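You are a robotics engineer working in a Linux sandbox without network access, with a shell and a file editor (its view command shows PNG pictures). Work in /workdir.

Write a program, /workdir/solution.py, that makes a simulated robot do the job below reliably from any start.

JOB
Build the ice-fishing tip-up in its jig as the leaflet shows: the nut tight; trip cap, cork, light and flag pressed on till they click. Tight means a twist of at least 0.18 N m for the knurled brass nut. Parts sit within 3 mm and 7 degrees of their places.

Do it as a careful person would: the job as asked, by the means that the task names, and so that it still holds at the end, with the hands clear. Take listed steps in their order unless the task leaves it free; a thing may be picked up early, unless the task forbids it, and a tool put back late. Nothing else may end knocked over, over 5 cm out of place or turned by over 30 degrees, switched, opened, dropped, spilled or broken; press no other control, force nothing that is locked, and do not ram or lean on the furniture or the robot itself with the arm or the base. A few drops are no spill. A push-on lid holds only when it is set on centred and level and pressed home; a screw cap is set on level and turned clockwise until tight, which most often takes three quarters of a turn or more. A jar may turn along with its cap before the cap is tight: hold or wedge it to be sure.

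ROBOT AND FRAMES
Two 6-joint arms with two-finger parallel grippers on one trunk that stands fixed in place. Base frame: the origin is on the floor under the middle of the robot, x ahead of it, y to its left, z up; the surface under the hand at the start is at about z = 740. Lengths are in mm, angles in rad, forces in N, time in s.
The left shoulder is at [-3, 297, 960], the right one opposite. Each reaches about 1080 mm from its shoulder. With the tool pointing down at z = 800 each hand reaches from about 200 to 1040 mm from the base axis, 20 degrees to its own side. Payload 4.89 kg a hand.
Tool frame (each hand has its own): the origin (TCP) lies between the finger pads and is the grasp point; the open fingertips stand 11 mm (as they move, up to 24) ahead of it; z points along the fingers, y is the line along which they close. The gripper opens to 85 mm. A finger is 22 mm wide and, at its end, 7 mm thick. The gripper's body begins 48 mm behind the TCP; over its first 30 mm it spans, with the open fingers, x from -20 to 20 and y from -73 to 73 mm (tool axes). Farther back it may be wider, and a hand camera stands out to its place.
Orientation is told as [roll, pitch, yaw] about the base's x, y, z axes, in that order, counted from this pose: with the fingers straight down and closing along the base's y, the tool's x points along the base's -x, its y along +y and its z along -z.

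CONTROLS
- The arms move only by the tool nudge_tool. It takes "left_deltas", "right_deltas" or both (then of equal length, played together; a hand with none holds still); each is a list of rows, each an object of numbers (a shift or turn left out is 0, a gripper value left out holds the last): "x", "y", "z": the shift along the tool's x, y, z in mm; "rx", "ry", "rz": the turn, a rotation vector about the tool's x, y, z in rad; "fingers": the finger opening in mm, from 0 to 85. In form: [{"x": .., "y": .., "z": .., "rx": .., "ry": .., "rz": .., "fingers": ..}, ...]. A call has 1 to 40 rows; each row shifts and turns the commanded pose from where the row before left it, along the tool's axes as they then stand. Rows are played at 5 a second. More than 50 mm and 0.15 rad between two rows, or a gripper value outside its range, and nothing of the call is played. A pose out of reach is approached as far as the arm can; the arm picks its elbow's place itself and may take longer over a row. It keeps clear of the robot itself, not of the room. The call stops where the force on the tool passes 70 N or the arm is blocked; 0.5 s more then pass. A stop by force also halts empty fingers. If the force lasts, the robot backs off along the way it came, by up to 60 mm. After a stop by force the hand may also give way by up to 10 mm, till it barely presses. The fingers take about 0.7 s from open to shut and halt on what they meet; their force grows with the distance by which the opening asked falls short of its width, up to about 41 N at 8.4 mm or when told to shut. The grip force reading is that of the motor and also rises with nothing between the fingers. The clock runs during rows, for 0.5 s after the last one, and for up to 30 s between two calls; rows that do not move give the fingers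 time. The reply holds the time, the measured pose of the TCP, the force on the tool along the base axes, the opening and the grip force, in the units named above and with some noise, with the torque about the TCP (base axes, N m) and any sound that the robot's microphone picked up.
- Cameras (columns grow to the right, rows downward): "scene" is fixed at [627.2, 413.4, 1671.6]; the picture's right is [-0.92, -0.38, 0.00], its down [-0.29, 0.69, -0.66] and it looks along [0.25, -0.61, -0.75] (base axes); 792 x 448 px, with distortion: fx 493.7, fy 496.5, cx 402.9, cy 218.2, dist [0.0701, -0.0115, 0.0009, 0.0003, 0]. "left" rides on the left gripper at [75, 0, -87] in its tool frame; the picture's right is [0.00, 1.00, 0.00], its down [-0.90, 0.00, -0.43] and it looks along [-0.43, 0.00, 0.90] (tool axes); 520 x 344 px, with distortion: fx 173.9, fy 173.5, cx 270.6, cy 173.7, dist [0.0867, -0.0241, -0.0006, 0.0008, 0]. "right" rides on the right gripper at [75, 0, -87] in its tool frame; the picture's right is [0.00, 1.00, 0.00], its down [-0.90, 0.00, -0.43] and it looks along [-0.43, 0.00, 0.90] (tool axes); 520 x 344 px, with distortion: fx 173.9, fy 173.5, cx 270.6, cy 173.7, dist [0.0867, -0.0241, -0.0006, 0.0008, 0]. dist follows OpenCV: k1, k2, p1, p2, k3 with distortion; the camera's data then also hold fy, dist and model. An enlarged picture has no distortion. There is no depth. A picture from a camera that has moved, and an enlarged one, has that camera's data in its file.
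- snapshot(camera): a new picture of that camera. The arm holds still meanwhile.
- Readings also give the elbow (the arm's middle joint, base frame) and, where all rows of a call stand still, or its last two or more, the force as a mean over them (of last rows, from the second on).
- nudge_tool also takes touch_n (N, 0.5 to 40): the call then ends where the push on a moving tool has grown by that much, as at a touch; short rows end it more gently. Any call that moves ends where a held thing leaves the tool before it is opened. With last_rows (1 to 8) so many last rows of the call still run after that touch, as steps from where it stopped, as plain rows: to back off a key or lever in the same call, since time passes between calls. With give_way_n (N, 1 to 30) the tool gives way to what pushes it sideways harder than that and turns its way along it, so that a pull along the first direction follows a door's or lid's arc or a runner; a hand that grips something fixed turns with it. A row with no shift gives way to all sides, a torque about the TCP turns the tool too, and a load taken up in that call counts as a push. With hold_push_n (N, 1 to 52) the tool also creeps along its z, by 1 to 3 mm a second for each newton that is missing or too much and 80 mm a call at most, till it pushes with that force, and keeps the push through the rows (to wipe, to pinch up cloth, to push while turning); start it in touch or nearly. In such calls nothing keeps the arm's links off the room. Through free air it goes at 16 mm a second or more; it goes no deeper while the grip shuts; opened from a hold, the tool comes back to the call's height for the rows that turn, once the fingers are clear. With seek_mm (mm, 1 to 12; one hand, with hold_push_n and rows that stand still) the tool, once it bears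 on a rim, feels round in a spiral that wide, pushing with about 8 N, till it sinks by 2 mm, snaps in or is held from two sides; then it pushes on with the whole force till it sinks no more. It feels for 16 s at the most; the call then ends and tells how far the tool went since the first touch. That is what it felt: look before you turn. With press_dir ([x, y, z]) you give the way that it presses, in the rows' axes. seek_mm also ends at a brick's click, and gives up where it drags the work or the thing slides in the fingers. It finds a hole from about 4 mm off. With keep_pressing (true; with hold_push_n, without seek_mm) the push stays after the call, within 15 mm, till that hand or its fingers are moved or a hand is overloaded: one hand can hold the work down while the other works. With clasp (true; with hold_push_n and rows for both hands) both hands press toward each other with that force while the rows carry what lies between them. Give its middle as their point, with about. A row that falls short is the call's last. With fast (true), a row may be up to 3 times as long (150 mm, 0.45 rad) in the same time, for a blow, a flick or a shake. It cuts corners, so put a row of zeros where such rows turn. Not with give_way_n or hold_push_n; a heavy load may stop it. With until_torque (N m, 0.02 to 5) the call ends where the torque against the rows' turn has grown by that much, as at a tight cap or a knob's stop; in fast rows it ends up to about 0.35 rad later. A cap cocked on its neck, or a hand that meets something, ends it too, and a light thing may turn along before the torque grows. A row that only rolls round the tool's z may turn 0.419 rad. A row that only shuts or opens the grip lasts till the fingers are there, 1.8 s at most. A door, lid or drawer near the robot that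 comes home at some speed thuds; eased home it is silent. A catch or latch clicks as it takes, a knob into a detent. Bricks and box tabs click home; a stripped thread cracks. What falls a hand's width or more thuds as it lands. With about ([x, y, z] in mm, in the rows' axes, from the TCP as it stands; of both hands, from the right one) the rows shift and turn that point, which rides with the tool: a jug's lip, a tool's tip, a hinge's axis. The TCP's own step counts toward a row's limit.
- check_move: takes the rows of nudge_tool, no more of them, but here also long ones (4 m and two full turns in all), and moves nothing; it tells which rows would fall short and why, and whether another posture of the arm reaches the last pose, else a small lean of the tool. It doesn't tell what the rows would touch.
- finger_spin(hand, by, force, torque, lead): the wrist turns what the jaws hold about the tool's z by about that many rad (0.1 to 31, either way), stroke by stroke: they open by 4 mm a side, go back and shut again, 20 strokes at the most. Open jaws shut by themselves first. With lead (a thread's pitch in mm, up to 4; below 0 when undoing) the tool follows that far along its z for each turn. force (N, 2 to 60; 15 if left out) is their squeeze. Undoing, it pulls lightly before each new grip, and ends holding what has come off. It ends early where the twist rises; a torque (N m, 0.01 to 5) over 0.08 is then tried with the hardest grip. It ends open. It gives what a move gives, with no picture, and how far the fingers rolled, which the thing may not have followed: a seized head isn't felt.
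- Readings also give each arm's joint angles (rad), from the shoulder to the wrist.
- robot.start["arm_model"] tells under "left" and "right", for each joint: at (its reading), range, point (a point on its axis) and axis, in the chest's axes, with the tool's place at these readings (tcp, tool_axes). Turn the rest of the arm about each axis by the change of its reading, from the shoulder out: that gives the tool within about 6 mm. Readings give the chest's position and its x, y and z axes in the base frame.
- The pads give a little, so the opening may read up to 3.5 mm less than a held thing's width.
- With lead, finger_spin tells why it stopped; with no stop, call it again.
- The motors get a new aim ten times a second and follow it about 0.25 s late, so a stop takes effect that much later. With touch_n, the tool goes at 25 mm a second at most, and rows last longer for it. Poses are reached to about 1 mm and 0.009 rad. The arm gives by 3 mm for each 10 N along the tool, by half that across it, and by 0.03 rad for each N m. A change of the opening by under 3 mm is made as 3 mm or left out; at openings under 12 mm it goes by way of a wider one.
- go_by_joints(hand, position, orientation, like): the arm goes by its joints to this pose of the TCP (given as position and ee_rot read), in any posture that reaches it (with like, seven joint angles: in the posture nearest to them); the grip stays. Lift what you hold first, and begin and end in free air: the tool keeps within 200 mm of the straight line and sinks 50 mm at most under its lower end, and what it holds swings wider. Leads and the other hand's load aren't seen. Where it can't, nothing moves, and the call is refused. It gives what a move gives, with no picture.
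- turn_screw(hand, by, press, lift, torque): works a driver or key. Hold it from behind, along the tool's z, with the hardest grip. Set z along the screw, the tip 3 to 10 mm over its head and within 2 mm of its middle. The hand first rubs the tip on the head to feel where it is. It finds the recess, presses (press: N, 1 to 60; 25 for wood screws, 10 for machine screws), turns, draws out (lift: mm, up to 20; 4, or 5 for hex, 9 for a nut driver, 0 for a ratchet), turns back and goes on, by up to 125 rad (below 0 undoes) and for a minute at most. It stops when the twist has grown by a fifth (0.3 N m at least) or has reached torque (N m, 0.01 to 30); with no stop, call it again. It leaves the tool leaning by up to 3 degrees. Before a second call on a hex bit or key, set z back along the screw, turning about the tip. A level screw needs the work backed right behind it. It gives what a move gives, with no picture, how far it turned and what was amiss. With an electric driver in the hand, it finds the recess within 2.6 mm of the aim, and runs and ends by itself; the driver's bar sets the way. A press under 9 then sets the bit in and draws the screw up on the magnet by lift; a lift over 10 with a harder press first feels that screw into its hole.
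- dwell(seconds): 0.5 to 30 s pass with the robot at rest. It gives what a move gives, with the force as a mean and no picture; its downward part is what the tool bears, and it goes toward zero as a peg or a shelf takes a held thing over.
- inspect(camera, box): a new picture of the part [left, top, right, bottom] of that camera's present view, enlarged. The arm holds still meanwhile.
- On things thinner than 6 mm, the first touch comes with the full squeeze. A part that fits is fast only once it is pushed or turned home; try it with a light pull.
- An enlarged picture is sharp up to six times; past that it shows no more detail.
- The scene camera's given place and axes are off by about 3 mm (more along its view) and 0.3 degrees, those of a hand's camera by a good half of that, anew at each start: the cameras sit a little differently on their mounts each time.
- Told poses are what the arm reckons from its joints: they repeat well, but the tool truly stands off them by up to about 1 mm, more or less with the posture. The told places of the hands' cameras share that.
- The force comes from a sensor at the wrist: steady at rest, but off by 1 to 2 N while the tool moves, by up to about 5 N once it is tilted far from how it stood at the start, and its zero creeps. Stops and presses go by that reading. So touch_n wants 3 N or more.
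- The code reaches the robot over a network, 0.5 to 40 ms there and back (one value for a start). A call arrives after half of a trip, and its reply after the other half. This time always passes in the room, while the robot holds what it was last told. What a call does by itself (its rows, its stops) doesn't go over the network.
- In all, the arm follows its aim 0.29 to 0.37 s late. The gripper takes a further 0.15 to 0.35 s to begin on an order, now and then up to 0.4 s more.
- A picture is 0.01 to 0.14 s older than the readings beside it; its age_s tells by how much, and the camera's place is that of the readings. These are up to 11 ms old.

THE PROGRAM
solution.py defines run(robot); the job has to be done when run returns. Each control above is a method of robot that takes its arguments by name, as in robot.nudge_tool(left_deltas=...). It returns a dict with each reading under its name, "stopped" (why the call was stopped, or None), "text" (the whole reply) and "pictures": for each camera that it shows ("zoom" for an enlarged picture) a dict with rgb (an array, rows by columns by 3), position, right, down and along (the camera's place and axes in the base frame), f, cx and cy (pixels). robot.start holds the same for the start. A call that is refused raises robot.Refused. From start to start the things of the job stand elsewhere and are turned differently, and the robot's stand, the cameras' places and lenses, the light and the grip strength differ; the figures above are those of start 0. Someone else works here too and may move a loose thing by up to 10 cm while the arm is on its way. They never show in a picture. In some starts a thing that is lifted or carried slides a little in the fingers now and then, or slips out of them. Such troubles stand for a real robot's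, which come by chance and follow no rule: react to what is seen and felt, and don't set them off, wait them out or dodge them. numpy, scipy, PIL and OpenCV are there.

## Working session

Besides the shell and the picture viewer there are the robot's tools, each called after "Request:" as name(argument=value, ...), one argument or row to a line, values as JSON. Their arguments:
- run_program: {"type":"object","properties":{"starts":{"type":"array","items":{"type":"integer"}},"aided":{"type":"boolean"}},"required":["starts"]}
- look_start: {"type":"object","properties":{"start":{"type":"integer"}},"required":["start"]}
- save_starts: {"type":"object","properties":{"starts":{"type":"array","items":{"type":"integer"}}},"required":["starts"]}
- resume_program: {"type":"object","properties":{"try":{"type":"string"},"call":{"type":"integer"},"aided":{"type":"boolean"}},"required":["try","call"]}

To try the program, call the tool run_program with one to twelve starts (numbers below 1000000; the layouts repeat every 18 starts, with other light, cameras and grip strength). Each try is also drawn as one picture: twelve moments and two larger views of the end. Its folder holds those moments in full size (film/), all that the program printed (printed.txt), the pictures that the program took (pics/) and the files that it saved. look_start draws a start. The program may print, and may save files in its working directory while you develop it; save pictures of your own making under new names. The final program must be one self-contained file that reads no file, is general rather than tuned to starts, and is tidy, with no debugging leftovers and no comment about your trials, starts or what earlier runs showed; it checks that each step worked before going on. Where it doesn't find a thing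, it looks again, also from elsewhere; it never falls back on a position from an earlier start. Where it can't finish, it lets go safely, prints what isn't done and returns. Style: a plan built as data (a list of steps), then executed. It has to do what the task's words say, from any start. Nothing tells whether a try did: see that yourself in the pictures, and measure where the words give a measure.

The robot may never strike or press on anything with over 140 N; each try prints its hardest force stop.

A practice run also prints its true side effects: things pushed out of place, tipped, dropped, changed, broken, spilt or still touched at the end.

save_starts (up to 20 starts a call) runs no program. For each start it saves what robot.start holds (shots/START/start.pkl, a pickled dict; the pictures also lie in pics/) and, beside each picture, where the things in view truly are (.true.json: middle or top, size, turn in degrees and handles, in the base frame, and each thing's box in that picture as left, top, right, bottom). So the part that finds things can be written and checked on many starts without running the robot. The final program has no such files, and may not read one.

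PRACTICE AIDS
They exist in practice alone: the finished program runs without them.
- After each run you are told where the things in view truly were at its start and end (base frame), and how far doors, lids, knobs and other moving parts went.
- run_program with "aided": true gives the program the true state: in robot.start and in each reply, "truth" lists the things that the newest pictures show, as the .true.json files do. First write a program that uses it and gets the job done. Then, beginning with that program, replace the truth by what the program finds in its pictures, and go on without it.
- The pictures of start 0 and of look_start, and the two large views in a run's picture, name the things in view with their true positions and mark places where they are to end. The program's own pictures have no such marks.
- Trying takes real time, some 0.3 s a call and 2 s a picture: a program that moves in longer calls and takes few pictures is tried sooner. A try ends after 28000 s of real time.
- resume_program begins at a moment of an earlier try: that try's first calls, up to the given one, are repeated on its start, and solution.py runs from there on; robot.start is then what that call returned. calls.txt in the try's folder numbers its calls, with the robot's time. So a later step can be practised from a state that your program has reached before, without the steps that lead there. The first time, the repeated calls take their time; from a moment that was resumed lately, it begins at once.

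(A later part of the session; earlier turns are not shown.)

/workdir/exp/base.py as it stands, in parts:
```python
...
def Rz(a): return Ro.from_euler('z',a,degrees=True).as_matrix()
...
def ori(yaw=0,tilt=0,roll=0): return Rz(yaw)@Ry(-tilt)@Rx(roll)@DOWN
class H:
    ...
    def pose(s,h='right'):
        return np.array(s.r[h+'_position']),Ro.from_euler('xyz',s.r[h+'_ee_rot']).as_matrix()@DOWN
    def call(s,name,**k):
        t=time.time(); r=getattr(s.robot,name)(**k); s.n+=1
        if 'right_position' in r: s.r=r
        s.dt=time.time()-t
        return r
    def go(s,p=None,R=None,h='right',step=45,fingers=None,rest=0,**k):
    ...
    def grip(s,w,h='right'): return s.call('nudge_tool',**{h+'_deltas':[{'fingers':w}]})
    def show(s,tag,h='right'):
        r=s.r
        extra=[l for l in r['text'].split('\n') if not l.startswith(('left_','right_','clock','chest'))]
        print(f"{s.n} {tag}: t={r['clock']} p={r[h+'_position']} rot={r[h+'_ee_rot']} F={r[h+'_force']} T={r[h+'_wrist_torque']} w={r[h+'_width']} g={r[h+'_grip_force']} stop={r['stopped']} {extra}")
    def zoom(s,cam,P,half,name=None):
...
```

Request:
run_program(
  starts=[0],
  aided=true,
)

```text
start 0: the program ran to its end; ended at 62 s after 42 calls; force stops 0; side effects: none; picture: runs/004_start0/film.png
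truly, at the start (base frame, mm): spool shaft middle [910.0, -460.0, 824.0], turned -90.0 degrees; line spool middle [983.0, -267.0, 758.0], turned -64.0 degrees; red drag washer middle [870.0, 10.0, 756.0], turned -90.0 degrees; black guide tube middle [778.0, -403.0, 758.0], turned -75.0 degrees; pale cross stick middle [664.0, -103.0, 750.0], turned 100.0 degrees; orange flag stick middle [798.0, -26.0, 750.0], turned 76.0 degrees; steel top washer middle [870.0, 65.0, 756.0], turned -90.0 degrees; knurled brass nut middle [976.0, -386.0, 747.0], turned -80.0 degrees; black trip cap middle [956.0, -677.0, 749.0], turned 109.0 degrees; red signal flag middle [886.0, -724.0, 746.0], turned -23.0 degrees; green strike light middle [672.0, -324.0, 749.0], turned -155.0 degrees; hook cork middle [755.0, -338.0, 749.0], turned 11.0 degrees
truly, at the end (base frame, mm): spool shaft middle [910.0, -460.0, 824.0], turned -90.0 degrees; line spool middle [983.0, -267.0, 758.0], turned -64.0 degrees; red drag washer middle [870.0, 10.0, 756.0], turned -90.0 degrees; black guide tube middle [778.0, -403.0, 758.0], turned -75.0 degrees; pale cross stick middle [664.0, -103.0, 750.0], turned 100.0 degrees; orange flag stick middle [798.0, -26.0, 750.0], turned 76.0 degrees; steel top washer middle [870.0, 65.0, 756.0], turned -90.0 degrees; knurled brass nut middle [976.0, -386.0, 747.0], turned -80.0 degrees; black trip cap middle [956.0, -677.0, 749.0], turned 109.0 degrees; red signal flag middle [886.0, -724.0, 746.0], turned -23.0 degrees; green strike light middle [672.0, -324.0, 749.0], turned -155.0 degrees; hook cork middle [755.0, -338.0, 749.0], turned 11.0 degrees
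 -0.007] F=[-0.2, -0.5, 1.3] T=[0.08, 0.03, 0.01] w=8.4 g=0.1 stop=stopped in row 8 (right hand): the force on the tool changed by as much as was asked; the commanded pose now lies on the row's line, as far along as the tool got ["right joints allow a turn about the tool's z of: [3.316, -2.618]", "stopped in row 8 (right hand): the force on the tool changed by as much as was asked; the commanded pose now lies on the row's line, as far along as the tool got"]
27 dwell: t=42.8 p=[700.5, -499.4, 763.8] rot=[0.0, 0.0, -0.007] F=[-0.2, -0.7, 0.5] T=[0.1, -0.01, 0.0] w=8.4 g=0.1 stop=None []
28 up: t=43.6 p=[699.9, -500.6, 774.8] rot=[0.0, -0.002, 0.002] F=[-0.1, -0.1, -0.2] T=[0.03, -0.02, 0.0] w=8.4 g=0.1 stop=None ["right joints allow a turn about the tool's z of: [3.316, -2.618]"]
29 grip: t=44.9 p=[699.9, -500.6, 774.9] rot=[0.0, -0.002, 0.002] F=[0.1, -0.2, -0.4] T=[0.05, 0.02, 0.0] w=0.0 g=32.8 stop=None ["right joints allow a turn about the tool's z of: [3.316, -2.618]"]
30 touch: t=47.1 p=[699.6, -500.4, 763.6] rot=[0.0, 0.0, 0.002] F=[-0.3, 0.4, 0.7] T=[-0.02, -0.03, 0.01] w=0.0 g=33.1 stop=stopped in row 8 (right hand): the force on the tool changed by as much as was asked; the commanded pose now lies on the row's line, as far along as the tool got ["right joints allow a turn about the tool's z of: [3.316, -2.618]", "stopped in row 8 (right hand): the force on the tool changed by as much as was asked; the commanded pose now lies on the row's line, as far along as the tool got"]
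31 dwell: t=48.1 p=[699.7, -500.4, 763.6] rot=[0.0, -0.002, 0.002] F=[-0.3, 0.6, 0.3] T=[-0.06, -0.04, 0.0] w=0.0 g=33.5 stop=None []
32 up: t=49.0 p=[699.7, -500.6, 774.9] rot=[0.0, -0.002, 0.002] F=[-0.3, 0.4, -0.3] T=[-0.05, -0.04, -0.01] w=0.0 g=32.2 stop=None ["right joints allow a turn about the tool's z of: [3.316, -2.618]"]
34 go: t=53.6 p=[749.6, -199.9, 1001.1] rot=[-0.002, -0.005, 1.569] F=[-0.5, -0.4, -1.2] T=[0.06, -0.07, 0.0] w=40.1 g=0.0 stop=None ["right joints allow a turn about the tool's z of: [4.363, -1.571]"]
35 left: t=56.5 p=[500.3, 199.6, 950.6] rot=[-0.007, -1.302, -0.866] F=[1.6, 1.8, -2.6] T=[-0.3, -0.15, -0.35] w=85.2 g=0.1 stop=None ["left joints allow a turn about the tool's z of: [2.443, -3.665]"]
5.82 times; it has an f, cx and cy of its own dict_keys(['stopped', 'text', '5.82 times; it has an f, cx and cy of its own', 'truth', 'pictures']) 0.40114474296569824
taken dict_keys(['stopped', 'text', 'taken', 'truth', 'pictures']) 0.49505043029785156
```

```bash
cd /workdir; d=$(ls -d runs/* | tail -1); cat $d/printed.txt; ls $d/pics | head -80
```

```text
1 park: t=2.7 p=[419.0, 399.5, 1149.6] rot=[-0.004, -0.002, -0.002] F=[0.3, 0.2, 0.1] T=[0.0, 0.04, -0.01] w=85.2 g=0.1 stop=None ["left joints allow a turn about the tool's z of: [2.618, -3.316]"]
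0.9393711090087891 dict_keys(['stopped', 'text', 'clock', 'left_position', 'left_ee_rot', 'left_force', 'left_wrist_torque', 'left_width', 'left_grip_force', 'left_joint angles', 'left_elbow', 'right_position', 'right_ee_rot', 'right_force', 'right_wrist_torque', 'right_width', 'right_grip_force', 'right_joint angles', 'right_elbow', "left joints allow a turn about the tool's z of", 'chest position', 'chest axes', 'truth', 'pictures']) []
clock: 2.7
left_position: [419.0, 399.5, 1149.6]
left_ee_rot: [-0.004, -0.002, -0.002]
left_force: [0.3, 0.2, 0.1]
left_wrist_torque: [0.0, 0.04, -0.01]
left_width: 85.2
left_grip_force: 0.1
left_joint angles: [-0.328, -0.379, 0.0, 1.855, 1.478, 1.567, -0.328]
left_elbow: [-87.0, 363.0, 1355.0]
right_position: [492.3, -592.3, 1050.4]
right_ee_rot: [0.0, -0.002, 0.002]
right_force: [-0.2, -0.2, 0.0]
right_wrist_torque: [0.03, -0.01, 0.02]
right_width: 85.2
right_grip_force: 0.0
right_joint angles: [-0.67, -0.084, 0.0, 1.89, 1.806, 1.571, -0.672]
right_elbow: [36.1, -391.8, 1382.9]
left joints allow a turn about the tool's z of: [2.618, -3.316]
chest position: [-0.3, -0.0, 960.0]
chest axes: [[1.0, 0.0001, 0.0001], [-0.0001, 1.0, 0.0], [-0.0001, 0.0, 1.0]]
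2 go: t=4.7 p=[700.0, -499.5, 999.2] rot=[0.0, 0.002, 0.002] F=[0.4, -0.2, -0.3] T=[0.03, 0.05, 0.01] w=85.2 g=0.2 stop=None ["right joints allow a turn about the tool's z of: [3.316, -2.618]"]
0.7483425140380859
3 stay: t=6.2 p=[699.9, -499.6, 999.2] rot=[0.0, 0.0, 0.002] F=[0.5, -0.4, -1.0] T=[0.05, 0.06, 0.01] w=85.2 g=0.1 stop=None ["right joints allow a turn about the tool's z of: [3.316, -2.618]"]
4 go: t=7.9 p=[699.1, -500.3, 790.5] rot=[0.0, 0.0, 0.002] F=[0.1, -0.1, 0.3] T=[0.02, 0.02, 0.01] w=85.2 g=0.1 stop=None ["right joints allow a turn about the tool's z of: [3.316, -2.618]"]
5 grip: t=8.8 p=[699.1, -500.3, 790.7] rot=[0.0, 0.0, 0.002] F=[-0.1, -0.2, 0.3] T=[0.04, 0.0, 0.01] w=85.2 g=0.1 stop=None ["right joints allow a turn about the tool's z of: [3.316, -2.618]"]
6 touch: t=13.8 p=[699.5, -500.7, 750.7] rot=[0.0, 0.0, 0.002] F=[0.1, -0.2, 1.2] T=[0.05, 0.01, -0.02] w=85.2 g=0.2 stop=stopped in row 22 (right hand): the force on the tool changed by as much as was asked; the commanded pose now lies on the row's line, as far along as the tool got ["right joints allow a turn about the tool's z of: [3.316, -2.618]", "stopped in row 22 (right hand): the force on the tool changed by as much as was asked; the commanded pose now lies on the row's line, as far along as the tool got"]
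7 dwell: t=14.8 p=[699.5, -500.7, 750.8] rot=[0.0, 0.0, 0.002] F=[-0.2, -0.4, 0.9] T=[0.08, -0.03, -0.03] w=85.2 g=0.0 stop=None []
8 up: t=15.7 p=[699.8, -500.1, 774.2] rot=[0.0, 0.0, -0.007] F=[0.2, -0.4, -0.7] T=[0.08, 0.04, -0.01] w=85.2 g=0.0 stop=None ["right joints allow a turn about the tool's z of: [3.316, -2.618]"]
9 grip: t=17.2 p=[699.9, -500.0, 774.7] rot=[0.0, 0.0, -0.007] F=[0.4, -0.5, -0.4] T=[0.1, 0.07, 0.0] w=60.0 g=0.0 stop=None ["right joints allow a turn about the tool's z of: [3.316, -2.618]"]
10 touch: t=19.8 p=[700.4, -500.1, 758.5] rot=[0.002, 0.0, 0.002] F=[-0.8, -0.6, 1.0] T=[0.12, -0.09, 0.01] w=60.5 g=0.1 stop=stopped in row 11 (right hand): the force on the tool changed by as much as was asked; the commanded pose now lies on the row's line, as far along as the tool got ["right joints allow a turn about the tool's z of: [3.316, -2.618]", "stopped in row 11 (right hand): the force on the tool changed by as much as was asked; the commanded pose now lies on the row's line, as far along as the tool got"]
11 dwell: t=20.9 p=[700.4, -500.1, 758.5] rot=[0.0, 0.0, 0.002] F=[-0.5, -0.8, 0.7] T=[0.14, -0.05, 0.01] w=60.5 g=0.0 stop=None []
12 up: t=21.8 p=[700.1, -500.2, 774.5] rot=[0.0, 0.0, 0.002] F=[0.3, -0.8, -0.4] T=[0.13, 0.04, -0.02] w=60.5 g=0.0 stop=None ["right joints allow a turn about the tool's z of: [3.316, -2.618]"]
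13 grip: t=23.2 p=[700.1, -500.1, 774.6] rot=[0.0, 0.0, 0.002] F=[0.3, -0.6, -0.6] T=[0.1, 0.05, -0.02] w=40.3 g=0.1 stop=None ["right joints allow a turn about the tool's z of: [3.316, -2.618]"]
14 touch: t=25.5 p=[700.0, -500.0, 761.8] rot=[0.0, 0.0, 0.002] F=[-0.6, -0.4, 1.4] T=[0.08, -0.05, 0.0] w=40.3 g=0.1 stop=stopped in row 9 (right hand): the force on the tool changed by as much as was asked; the commanded pose now lies on the row's line, as far along as the tool got ["right joints allow a turn about the tool's z of: [3.316, -2.618]", "stopped in row 9 (right hand): the force on the tool changed by as much as was asked; the commanded pose now lies on the row's line, as far along as the tool got"]
15 dwell: t=26.6 p=[700.0, -500.0, 761.8] rot=[0.0, 0.0, 0.002] F=[-0.5, -0.5, 0.8] T=[0.09, -0.07, 0.0] w=40.3 g=0.1 stop=None []
16 up: t=27.4 p=[699.8, -500.0, 774.8] rot=[0.0, 0.0, -0.007] F=[-0.1, -0.6, 0.1] T=[0.1, 0.0, 0.01] w=40.3 g=0.1 stop=None ["right joints allow a turn about the tool's z of: [3.316, -2.618]"]
17 grip: t=28.7 p=[699.8, -499.9, 775.0] rot=[0.0, 0.0, -0.007] F=[-0.2, -0.5, 0.0] T=[0.09, 0.0, 0.01] w=28.3 g=0.1 stop=None ["right joints allow a turn about the tool's z of: [3.316, -2.618]"]
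18 touch: t=31.0 p=[699.9, -499.9, 763.2] rot=[0.0, 0.0, 0.002] F=[-0.6, -0.4, 1.3] T=[0.09, -0.08, 0.01] w=28.3 g=0.2 stop=stopped in row 9 (right hand): the force on the tool changed by as much as was asked; the commanded pose now lies on the row's line, as far along as the tool got ["right joints allow a turn about the tool's z of: [3.316, -2.618]", "stopped in row 9 (right hand): the force on the tool changed by as much as was asked; the commanded pose now lies on the row's line, as far along as the tool got"]
19 dwell: t=32.0 p=[699.9, -499.9, 763.3] rot=[0.0, 0.0, 0.002] F=[-0.5, -0.4, 0.6] T=[0.07, -0.08, 0.01] w=28.3 g=0.0 stop=None []
20 up: t=32.9 p=[699.7, -500.0, 774.5] rot=[0.0, 0.0, 0.002] F=[-0.2, -0.2, -0.5] T=[0.04, -0.02, -0.02] w=28.3 g=0.0 stop=None ["right joints allow a turn about the tool's z of: [3.316, -2.618]"]
21 grip: t=34.2 p=[699.7, -500.0, 774.5] rot=[0.0, 0.0, 0.002] F=[-0.1, -0.3, -0.6] T=[0.04, 0.0, -0.02] w=20.4 g=0.2 stop=None ["right joints allow a turn about the tool's z of: [3.316, -2.618]"]
22 touch: t=36.3 p=[699.7, -500.1, 763.6] rot=[0.0, 0.0, 0.002] F=[0.0, -0.3, 0.8] T=[0.08, 0.02, 0.02] w=20.4 g=0.1 stop=stopped in row 8 (right hand): the force on the tool changed by as much as was asked; the commanded pose now lies on the row's line, as far along as the tool got ["right joints allow a turn about the tool's z of: [3.316, -2.618]", "stopped in row 8 (right hand): the force on the tool changed by as much as was asked; the commanded pose now lies on the row's line, as far along as the tool got"]
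23 dwell: t=37.4 p=[699.7, -500.1, 763.6] rot=[0.0, 0.0, 0.002] F=[0.1, -0.4, 0.1] T=[0.09, 0.02, 0.02] w=20.4 g=0.1 stop=None []
24 up: t=38.3 p=[700.6, -499.6, 775.2] rot=[0.0, 0.0, -0.007] F=[-0.1, -0.8, -0.8] T=[0.11, -0.01, -0.02] w=20.4 g=0.0 stop=None ["right joints allow a turn about the tool's z of: [3.316, -2.618]"]
25 grip: t=39.5 p=[700.6, -499.5, 775.3] rot=[0.0, 0.0, -0.007] F=[-0.4, -1.1, -0.5] T=[0.16, -0.05, -0.01] w=8.4 g=0.0 stop=None ["right joints allow a turn about the tool's z of: [3.316, -2.618]"]
26 touch: t=41.7 p=[700.5, -499.4, 763.7] rot=[0.0, 0.0, -0.007] F=[-0.2, -0.5, 1.3] T=[0.08, 0.03, 0.01] w=8.4 g=0.1 stop=stopped in row 8 (right hand): the force on the tool changed by as much as was asked; the commanded pose now lies on the row's line, as far along as the tool got ["right joints allow a turn about the tool's z of: [3.316, -2.618]", "stopped in row 8 (right hand): the force on the tool changed by as much as was asked; the commanded pose now lies on the row's line, as far along as the tool got"]
27 dwell: t=42.8 p=[700.5, -499.4, 763.8] rot=[0.0, 0.0, -0.007] F=[-0.2, -0.7, 0.5] T=[0.1, -0.01, 0.0] w=8.4 g=0.1 stop=None []
28 up: t=43.6 p=[699.9, -500.6, 774.8] rot=[0.0, -0.002, 0.002] F=[-0.1, -0.1, -0.2] T=[0.03, -0.02, 0.0] w=8.4 g=0.1 stop=None ["right joints allow a turn about the tool's z of: [3.316, -2.618]"]
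29 grip: t=44.9 p=[699.9, -500.6, 774.9] rot=[0.0, -0.002, 0.002] F=[0.1, -0.2, -0.4] T=[0.05, 0.02, 0.0] w=0.0 g=32.8 stop=None ["right joints allow a turn about the tool's z of: [3.316, -2.618]"]
30 touch: t=47.1 p=[699.6, -500.4, 763.6] rot=[0.0, 0.0, 0.002] F=[-0.3, 0.4, 0.7] T=[-0.02, -0.03, 0.01] w=0.0 g=33.1 stop=stopped in row 8 (right hand): the force on the tool changed by as much as was asked; the commanded pose now lies on the row's line, as far along as the tool got ["right joints allow a turn about the tool's z of: [3.316, -2.618]", "stopped in row 8 (right hand): the force on the tool changed by as much as was asked; the commanded pose now lies on the row's line, as far along as the tool got"]
31 dwell: t=48.1 p=[699.7, -500.4, 763.6] rot=[0.0, -0.002, 0.002] F=[-0.3, 0.6, 0.3] T=[-0.06, -0.04, 0.0] w=0.0 g=33.5 stop=None []
32 up: t=49.0 p=[699.7, -500.6, 774.9] rot=[0.0, -0.002, 0.002] F=[-0.3, 0.4, -0.3] T=[-0.05, -0.04, -0.01] w=0.0 g=32.2 stop=None ["right joints allow a turn about the tool's z of: [3.316, -2.618]"]
34 go: t=53.6 p=[749.6, -199.9, 1001.1] rot=[-0.002, -0.005, 1.569] F=[-0.5, -0.4, -1.2] T=[0.06, -0.07, 0.0] w=40.1 g=0.0 stop=None ["right joints allow a turn about the tool's z of: [4.363, -1.571]"]
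35 left: t=56.5 p=[500.3, 199.6, 950.6] rot=[-0.007, -1.302, -0.866] F=[1.6, 1.8, -2.6] T=[-0.3, -0.15, -0.35] w=85.2 g=0.1 stop=None ["left joints allow a turn about the tool's z of: [2.443, -3.665]"]
5.82 times; it has an f, cx and cy of its own dict_keys(['stopped', 'text', '5.82 times; it has an f, cx and cy of its own', 'truth', 'pictures']) 0.40114474296569824
taken dict_keys(['stopped', 'text', 'taken', 'truth', 'pictures']) 0.49505043029785156
000_left.json
000_left.png
000_right.json
000_right.png
000_scene.json
000_scene.png
045_zoom.json
045_zoom.png
048_zoom.json
048_zoom.png
050_zoom.json
050_zoom.png
051_zoom.json
051_zoom.png
052_right.json
052_right.png
```

```bash
cd /workdir; cat > tools/mont.py <<'E'
import sys,glob
from PIL import Image,ImageDraw
out=sys.argv[1]; cols=int(sys.argv[2]); sc=float(sys.argv[3]); fs=[f for a in sys.argv[4:] for f in sorted(glob.glob(a))]
ims=[Image.open(f).convert('RGB') for f in fs]
w=int(max(i.size[0] for i in ims)*sc); h=int(max(i.size[1] for i in ims)*sc)
W=Image.new('RGB',(w*cols,h*((len(ims)+cols-1)//cols)))
for k,(f,i) in enumerate(zip(fs,ims)):
    i=i.resize((int(i.size[0]*sc),int(i.size[1]*sc)),Image.LANCZOS); ImageDraw.Draw(i).text((3,3),f.split('/')[-1][:-4],fill=(255,255,0))
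    W.paste(i,((k%cols)*w,(k//cols)*h))
W.save(out); print(W.size,len(fs))
E
python3 tools/mont.py pics/a.png 3 1 'runs/004_start0/pics/0[45]*.png'; cat runs/004_start0/pics/052_right.json
```

```text
(1560, 694) 5
{"position": [712.4, -134.9, 1087.1], "right": [0.869, 0.4948, -0.0009], "down": [0.4473, -0.7849, 0.4286], "along": [0.2114, -0.3729, -0.9035], "f": 173.9, "cx": 270.6, "cy": 173.7, "fy": 173.5, "dist": [0.0867, -0.0241, -0.0006, 0.0008, 0], "model": "radial", "age_s": 0.05}
```

View /workdir/pics/a.png

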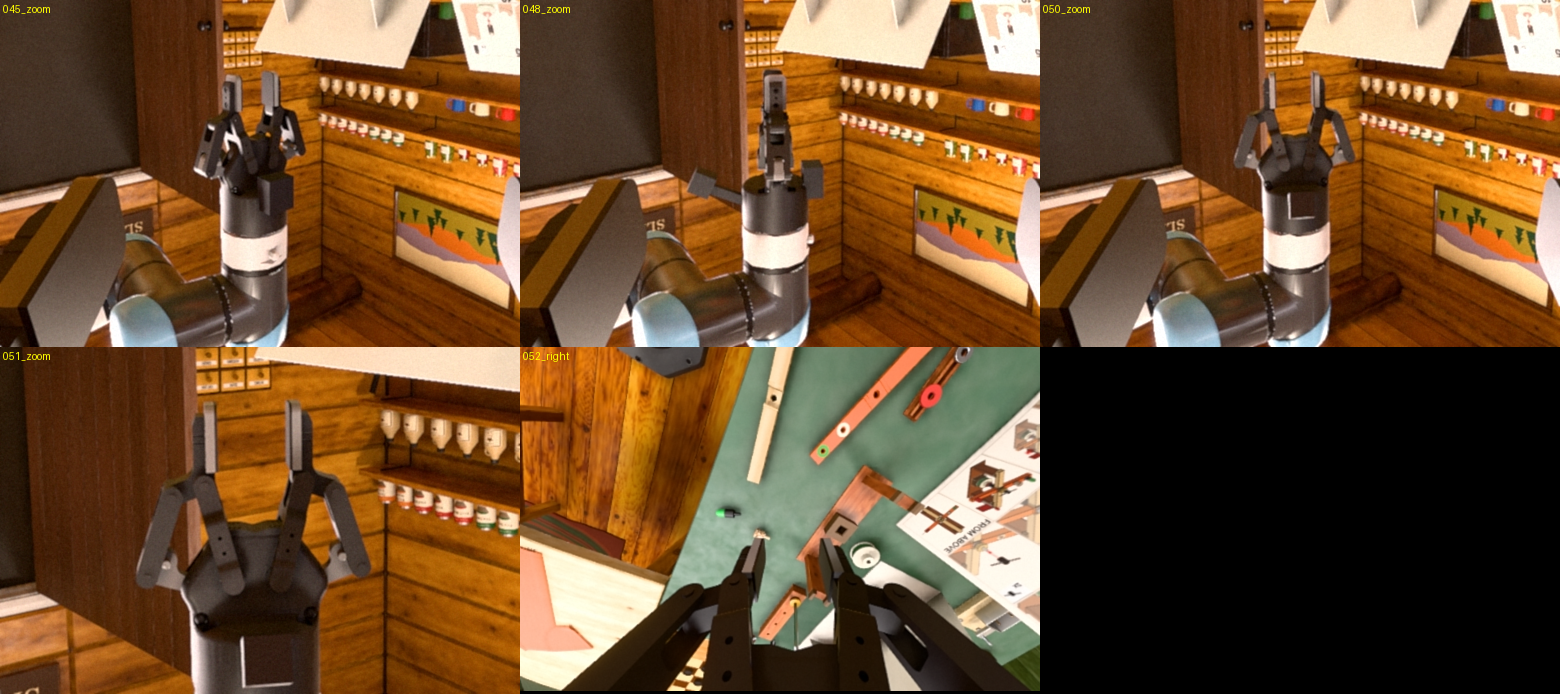

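Request:
look_start(
  start=7,
)

```text
clock: 0.0
left_position: [473.3, 32.8, 1132.3]
left_ee_rot: [0.0, -0.002, 0.0]
left_force: [0.0, 0.0, 0.0]
left_wrist_torque: [0.0, 0.0, 0.0]
left_width: 85.3
left_grip_force: 0.0
left_joint angles: [0.513, 0.136, 0.0, 1.452, 1.59, 1.571, 0.513]
left_elbow: [106.9, 385.0, 1381.0]
right_position: [543.4, -498.3, 1106.1]
right_ee_rot: [-0.002, -0.002, -0.002]
right_force: [0.0, 0.0, 0.0]
right_wrist_torque: [0.0, 0.0, 0.0]
right_width: 85.3
right_grip_force: 0.0
right_joint angles: [-0.436, -0.047, 0.0, 1.71, 1.667, 1.571, -0.436]
right_elbow: [44.9, -405.0, 1385.0]
chest position: [-0.0, -0.1, 960.1]
chest axes: [[1.0, -0.0002, 0.0], [0.0002, 1.0, 0.0], [0.0, 0.0, 1.0]]
pictures: runs/005_start7/pics/000_scene.png, runs/005_start7/pics/000_right.png, runs/005_start7/pics/000_left.png
```

View /workdir/runs/005_start7/pics/000_scene.png

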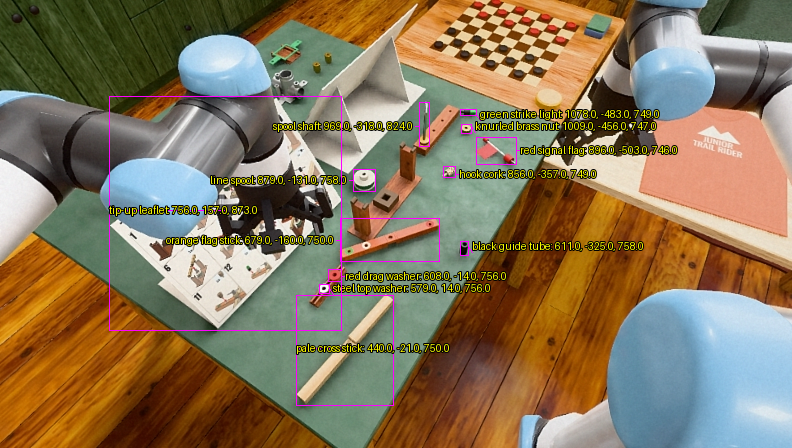

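Request:
save_starts(
  starts=[18,19,25,1000,1001],
)

```text
shots/18: start.pkl, pics/000_scene.true.json, pics/000_right.true.json, pics/000_left.true.json
shots/19: start.pkl, pics/000_scene.true.json, pics/000_right.true.json, pics/000_left.true.json
shots/25: start.pkl, pics/000_scene.true.json, pics/000_right.true.json, pics/000_left.true.json
shots/1000: start.pkl, pics/000_scene.true.json, pics/000_right.true.json, pics/000_left.true.json
shots/1001: start.pkl, pics/000_scene.true.json, pics/000_right.true.json, pics/000_left.true.json
```

```bash
cd /workdir; python3 -c "
import json,pickle
for s in [0,18,1,19,7,25,10,1000,11,1001]:
    d=pickle.load(open(f'shots/{s}/start.pkl','rb'))
    print(s,d['right_position'],d['pictures']['scene']['position'],d['pictures']['scene']['f'],d['pictures']['right']['f'],d['pictures']['right']['rgb'].shape,[(t['centre'],t['yaw']) for t in json.load(open(f'shots/{s}/pics/000_scene.true.json'))['things']][1:5])
"; python3 tools/mont.py pics/a.png 4 .75 'shots/[0-9]/pics/000_right.png' 'shots/1[0-9]/pics/000_right.png'
```

```text
0 [492.3, -592.3, 1050.4] [ 627.2  413.4 1671.6] 493.7 173.9 (344, 520, 3) [([983.0, -267.0, 758.0], -64.0), ([870.0, 10.0, 756.0], -90.0), ([778.0, -403.0, 758.0], -75.0), ([664.0, -103.0, 750.0], 100.0)]
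18 [490.7, -507.7, 1062.8] [ 404.9  682.4 1842.8] 603.4 173.9 (344, 520, 3) [([983.0, -267.0, 758.0], -64.0), ([870.0, 10.0, 756.0], -90.0), ([778.0, -403.0, 758.0], -75.0), ([664.0, -103.0, 750.0], 100.0)]
1 [534.0, -493.9, 1099.6] [ 721.9  635.9 1461.6] 500.9 173.9 (344, 520, 3) [([975.0, -147.0, 758.0], -72.0), ([870.0, 10.0, 756.0], -90.0), ([833.0, -438.0, 758.0], -7.0), ([700.0, 35.0, 750.0], 70.0)]
19 [509.7, -532.9, 1082.8] [ 735.7  605.8 1510.1] 481.4 173.9 (344, 520, 3) [([975.0, -147.0, 758.0], -72.0), ([870.0, 10.0, 756.0], -90.0), ([833.0, -438.0, 758.0], -7.0), ([700.0, 35.0, 750.0], 70.0)]
7 [543.4, -498.3, 1106.1] [  63.6  -51.  1689.8] 460.6 173.9 (344, 520, 3) [([879.0, -131.0, 758.0], -12.0), ([608.0, -14.0, 756.0], -45.0), ([611.0, -325.0, 758.0], -37.0), ([440.0, -21.0, 750.0], -51.0)]
25 [569.3, -483.3, 1084.9] [  835.9 -1224.   1854.4] 603.4 173.9 (344, 520, 3) [([879.0, -131.0, 758.0], -12.0), ([608.0, -14.0, 756.0], -45.0), ([611.0, -325.0, 758.0], -37.0), ([440.0, -21.0, 750.0], -51.0)]
10 [479.3, -397.7, 1075.2] [ 407.7 -779.7 1640.2] 486.7 173.9 (344, 520, 3) [([739.0, -193.0, 758.0], -77.0), ([870.0, 10.0, 756.0], -90.0), ([714.0, -412.0, 758.0], -100.0), ([673.0, 53.0, 750.0], 96.0)]
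1000 [488.9, -389.6, 1046.4] [ 641.8  593.6 1464.6] 418.8 173.9 (344, 520, 3) [([739.0, -193.0, 758.0], -77.0), ([870.0, 10.0, 756.0], -90.0), ([714.0, -412.0, 758.0], -100.0), ([673.0, 53.0, 750.0], 96.0)]
11 [403.9, -505.1, 1124.5] [ 343.1 -924.7 1473.9] 551.0 173.9 (344, 520, 3) [([771.0, -512.0, 758.0], -163.0), ([870.0, -90.0, 756.0], -90.0), ([678.0, -545.0, 758.0], 133.0), ([703.0, -90.0, 750.0], -64.0)]
1001 [544.8, -564.9, 1097.0] [ 509.2 -963.5 1493.3] 509.8 173.9 (344, 520, 3) [([771.0, -512.0, 758.0], -163.0), ([870.0, -90.0, 756.0], -90.0), ([678.0, -545.0, 758.0], 133.0), ([703.0, -90.0, 750.0], -64.0)]
(1560, 1290) 20
```

View /workdir/pics/a.png

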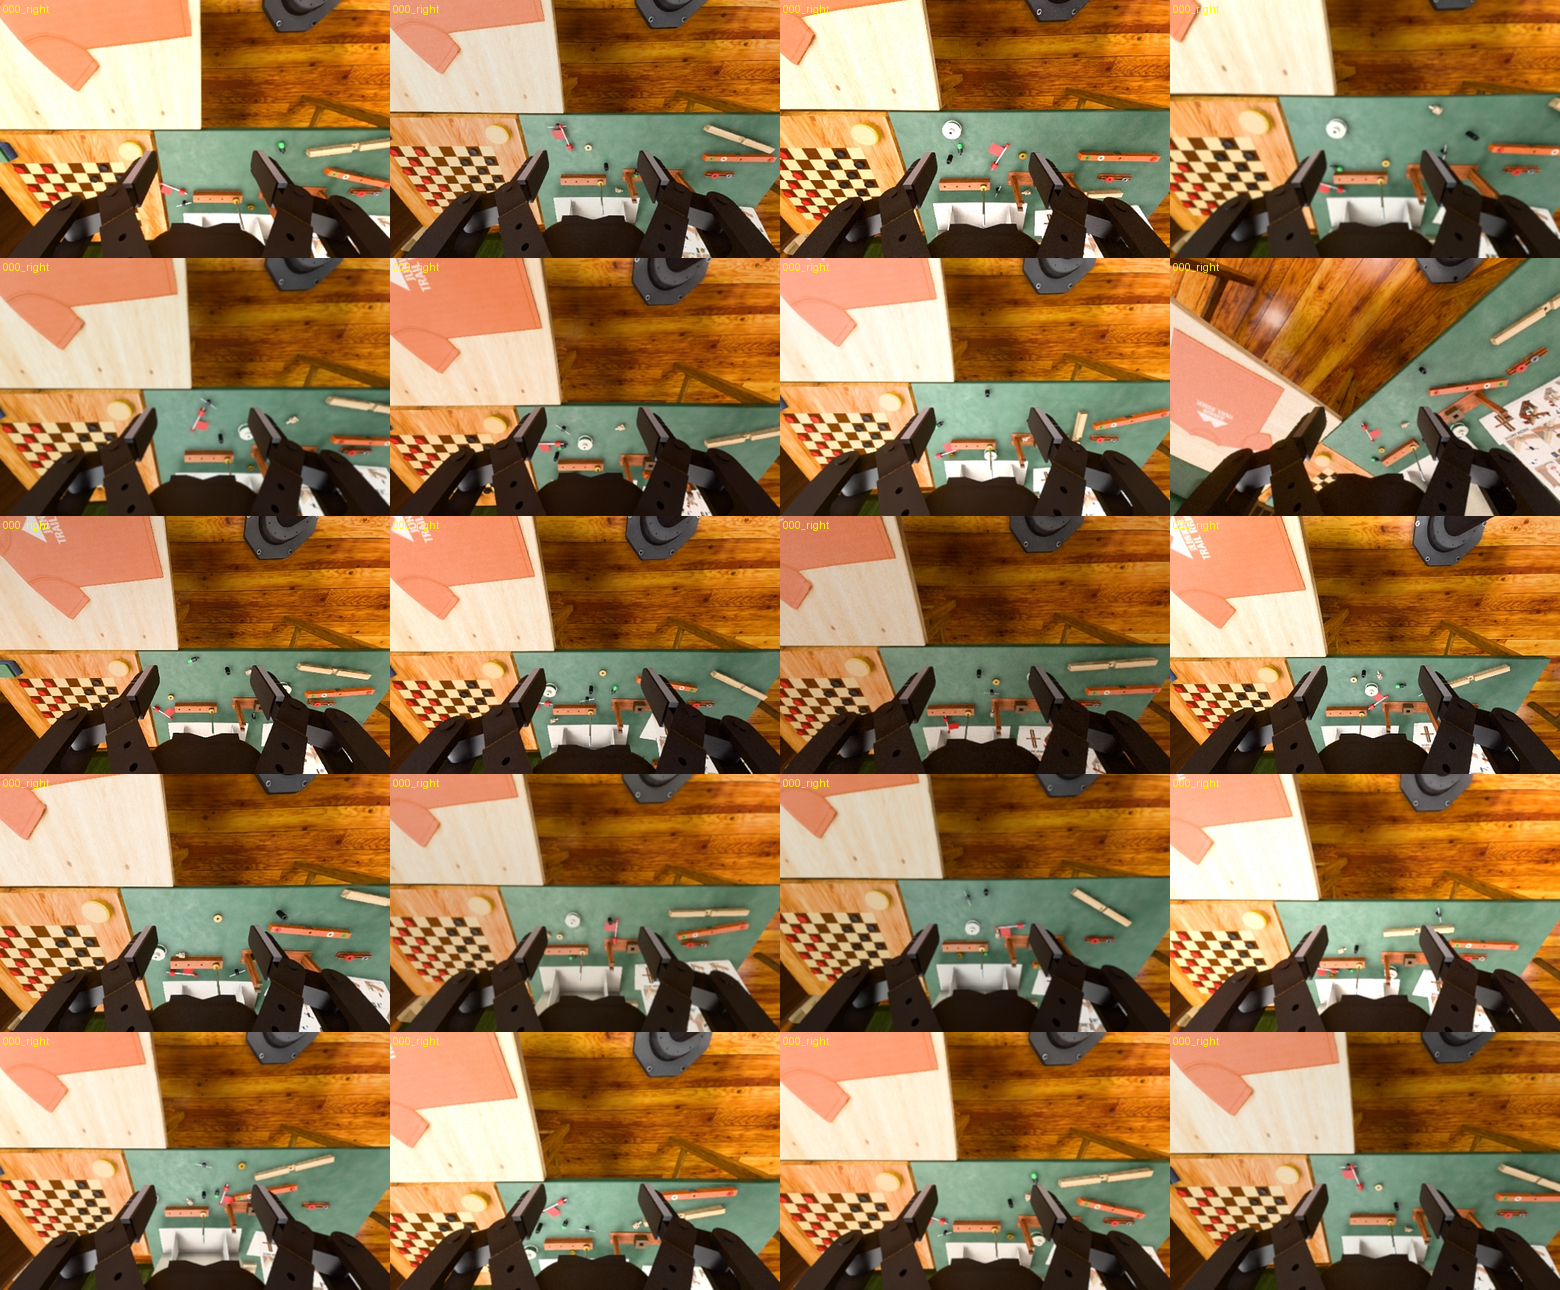

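```bash
cd /workdir; cat exp/base.py > solution.py; cat >> solution.py <<'E'
def run(robot):
    h=H(robot); data=[]
    T={t['name']:t for t in robot.start['truth']}
    def keep(tag,r):
        p=list(r['pictures'].values())[0]
        data.append(dict(tag=tag,pic=p,pos=h.r['right_position'],rot=h.r['right_ee_rot'],q=h.r['right_joint angles'],w=h.r['right_width'],truth=r.get('truth')))
    h.go([420,400,1150],ori(),h='left')
    h.go([650,-250,1150],ori(15)); keep('wide',h.call('snapshot',camera='right'))
    for az in [-25,0,25,45]:
        for r in [650,820]:
            h.go(np.array([60,-420,1060])+Rz(az)@[r,0,0],ori(az,10 if r>700 else 0))
            keep('survey',h.call('inspect',camera='right',box=[140,10,400,182]))
    def at(tag,P,yaw,tilt,d,halves):
        R=ori(yaw,tilt); P=np.array(P,float)
        p=P-R@[-.3,0,.954]*d-R@[75,0,-87]
        h.go([*h.pose()[0][:2],1000]); h.go([*p[:2],1000],R); h.go(p,R,rest=2); h.show(tag)
        for Q,hf in halves: keep(tag,h.zoom('right',P+Q,hf))
    O=np.zeros(3)
    for yaw,tilt in [(0,10),(90,0),(-90,0),(150,0),(0,35)]:
        at('jig',[870,-210,790],yaw,tilt,300,[(O,110),(O,30),(np.array([0,105,50]),30),(np.array([0,-105,50]),30)])
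    for yaw,tilt in [(0,20),(-90,0),(0,45)]:
        at('shaft',[910,-460,830],yaw,tilt,260,[(O,110),(np.array([0,0,-55]),30),(np.array([0,0,65]),25),(np.array([0,-80,-60]),80)])
    for n,t in T.items():
        if n=='spool shaft': continue
        big=max(t['size'])
        for yaw,tilt in [(0,5),(10,40)]:
            far=t['centre'][0]>940 or 'washer' in n
            at(n,t['centre'],yaw,tilt+(10 if far and tilt<20 else 0),190 if big<200 else 230,[(O,max(big*.55,20))]+([(O,30)] if big>100 else []))
    at('rack',[870,35,750],20,15,220,[(O,70)])
    h.go([*h.pose()[0][:2],1100]); 
    for y in [100,-100,-300,-500]:
        h.go([800,y,1100],ori(0,35)); keep('leaf',h.call('snapshot',camera='right'))
    h.go([700,-300,1050],ori(90)); h.grip(22)
    h.go([560,-40,1060],ori(-62,85),h='left')
    for yaw in [118,28,-62]:
        h.go([700,-300,1000],ori(yaw)); keep('grip',h.zoom('left',[700,-300,1070],120))
    h.grip(85); keep('grip',h.zoom('left',[700,-300,1070],120))
    pickle.dump(data,open('data.pkl','wb'))
E
```

```text
(no output)
```

Request:
run_program(
  starts=[18],
  aided=true,
)

```text
start 18: the program ran to its end; ended at 215 s after 193 calls; force stops 1, the hardest at 72 N; side effects: none; picture: runs/007_start18/film.png
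truly, at the start (base frame, mm): spool shaft middle [910.0, -460.0, 824.0], turned -90.0 degrees; line spool middle [983.0, -267.0, 758.0], turned -64.0 degrees; red drag washer middle [870.0, 10.0, 756.0], turned -90.0 degrees; black guide tube middle [778.0, -403.0, 758.0], turned -75.0 degrees; pale cross stick middle [664.0, -103.0, 750.0], turned 100.0 degrees; orange flag stick middle [798.0, -26.0, 750.0], turned 76.0 degrees; steel top washer middle [870.0, 65.0, 756.0], turned -90.0 degrees; knurled brass nut middle [976.0, -386.0, 747.0], turned -80.0 degrees; black trip cap middle [956.0, -677.0, 749.0], turned 109.0 degrees; red signal flag middle [886.0, -724.0, 746.0], turned -23.0 degrees; green strike light middle [672.0, -324.0, 749.0], turned -155.0 degrees; hook cork middle [755.0, -338.0, 749.0], turned 11.0 degrees
truly, at the end (base frame, mm): spool shaft middle [910.0, -460.0, 824.0], turned -91.0 degrees; line spool middle [983.0, -267.0, 758.0], turned -64.0 degrees; red drag washer middle [870.0, 10.0, 756.0], turned -90.0 degrees; black guide tube middle [778.0, -403.0, 758.0], turned -75.0 degrees; pale cross stick middle [664.0, -103.0, 750.0], turned 100.0 degrees; orange flag stick middle [798.0, -26.0, 750.0], turned 76.0 degrees; steel top washer middle [870.0, 65.0, 756.0], turned -90.0 degrees; knurled brass nut middle [976.0, -386.0, 747.0], turned -80.0 degrees; black trip cap middle [956.0, -677.0, 749.0], turned 109.0 degrees; red signal flag middle [886.0, -724.0, 746.0], turned -23.0 degrees; green strike light middle [672.0, -324.0, 749.0], turned -155.0 degrees; hook cork middle [755.0, -338.0, 749.0], turned 11.0 degrees
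316, -2.618]", 'stops so far: 1, the hardest at 72 N', 'stopped in row 6 (right hand): the force on the tool passed its limit at 72 N (the readings are from after the stop); the commanded pose is now the measured one']
138 black trip cap: t=145.7 p=[949.6, -676.7, 845.0] rot=[0.0, -0.262, 0.002] F=[-0.9, -0.5, -0.1] T=[0.04, -0.12, -0.01] w=85.2 g=0.1 stop=None ["right joints allow a turn about the tool's z of: [3.491, -2.618]", 'stops so far: 1, the hardest at 72 N']
142 black trip cap: t=150.3 p=[909.8, -685.0, 832.3] rot=[0.002, -0.698, 0.175] F=[-2.2, -1.4, -1.3] T=[0.1, -0.37, 0.04] w=85.2 g=0.1 stop=None ["right joints allow a turn about the tool's z of: [3.665, -2.443]", 'stops so far: 1, the hardest at 72 N']
146 red signal flag: t=155.3 p=[895.6, -723.7, 842.0] rot=[0.003, -0.091, 0.005] F=[-0.2, -0.5, 0.0] T=[0.06, -0.05, -0.01] w=85.2 g=0.1 stop=None ["right joints allow a turn about the tool's z of: [3.491, -2.443]", 'stops so far: 1, the hardest at 72 N']
151 red signal flag: t=160.1 p=[839.7, -731.7, 829.1] rot=[0.005, -0.698, 0.168] F=[-2.1, -1.4, -0.4] T=[0.09, -0.27, 0.05] w=85.2 g=0.1 stop=None ["right joints allow a turn about the tool's z of: [3.665, -2.269]", 'stops so far: 1, the hardest at 72 N']
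156 green strike light: t=166.0 p=[682.1, -323.7, 845.3] rot=[0.005, -0.089, 0.003] F=[-0.2, 0.0, 0.1] T=[-0.02, -0.03, 0.01] w=85.2 g=0.0 stop=None ["right joints allow a turn about the tool's z of: [2.967, -2.967]", 'stops so far: 1, the hardest at 72 N']
160 green strike light: t=170.8 p=[625.4, -332.1, 832.1] rot=[0.011, -0.698, 0.168] F=[-1.6, -1.6, -1.0] T=[0.11, -0.28, 0.07] w=85.2 g=0.0 stop=None ["right joints allow a turn about the tool's z of: [3.316, -2.793]", 'stops so far: 1, the hardest at 72 N']
164 hook cork: t=177.3 p=[765.5, -337.6, 844.3] rot=[0.002, -0.082, 0.002] F=[-0.2, -0.2, 0.2] T=[-0.01, -0.04, -0.01] w=85.2 g=0.1 stop=None ["right joints allow a turn about the tool's z of: [3.142, -2.967]", 'stops so far: 1, the hardest at 72 N']
168 hook cork: t=182.2 p=[708.6, -346.7, 832.3] rot=[0.003, -0.698, 0.171] F=[-1.9, -1.5, -0.4] T=[0.11, -0.24, 0.07] w=85.2 g=0.1 stop=None ["right joints allow a turn about the tool's z of: [3.316, -2.793]", 'stops so far: 1, the hardest at 72 N']
172 rack: t=189.3 p=[848.0, 28.2, 870.5] rot=[0.001, -0.264, 0.349] F=[-0.7, -0.5, 0.0] T=[0.02, -0.09, -0.01] w=85.2 g=0.0 stop=None ["right joints allow a turn about the tool's z of: [2.967, -2.967]", 'stops so far: 1, the hardest at 72 N']
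```

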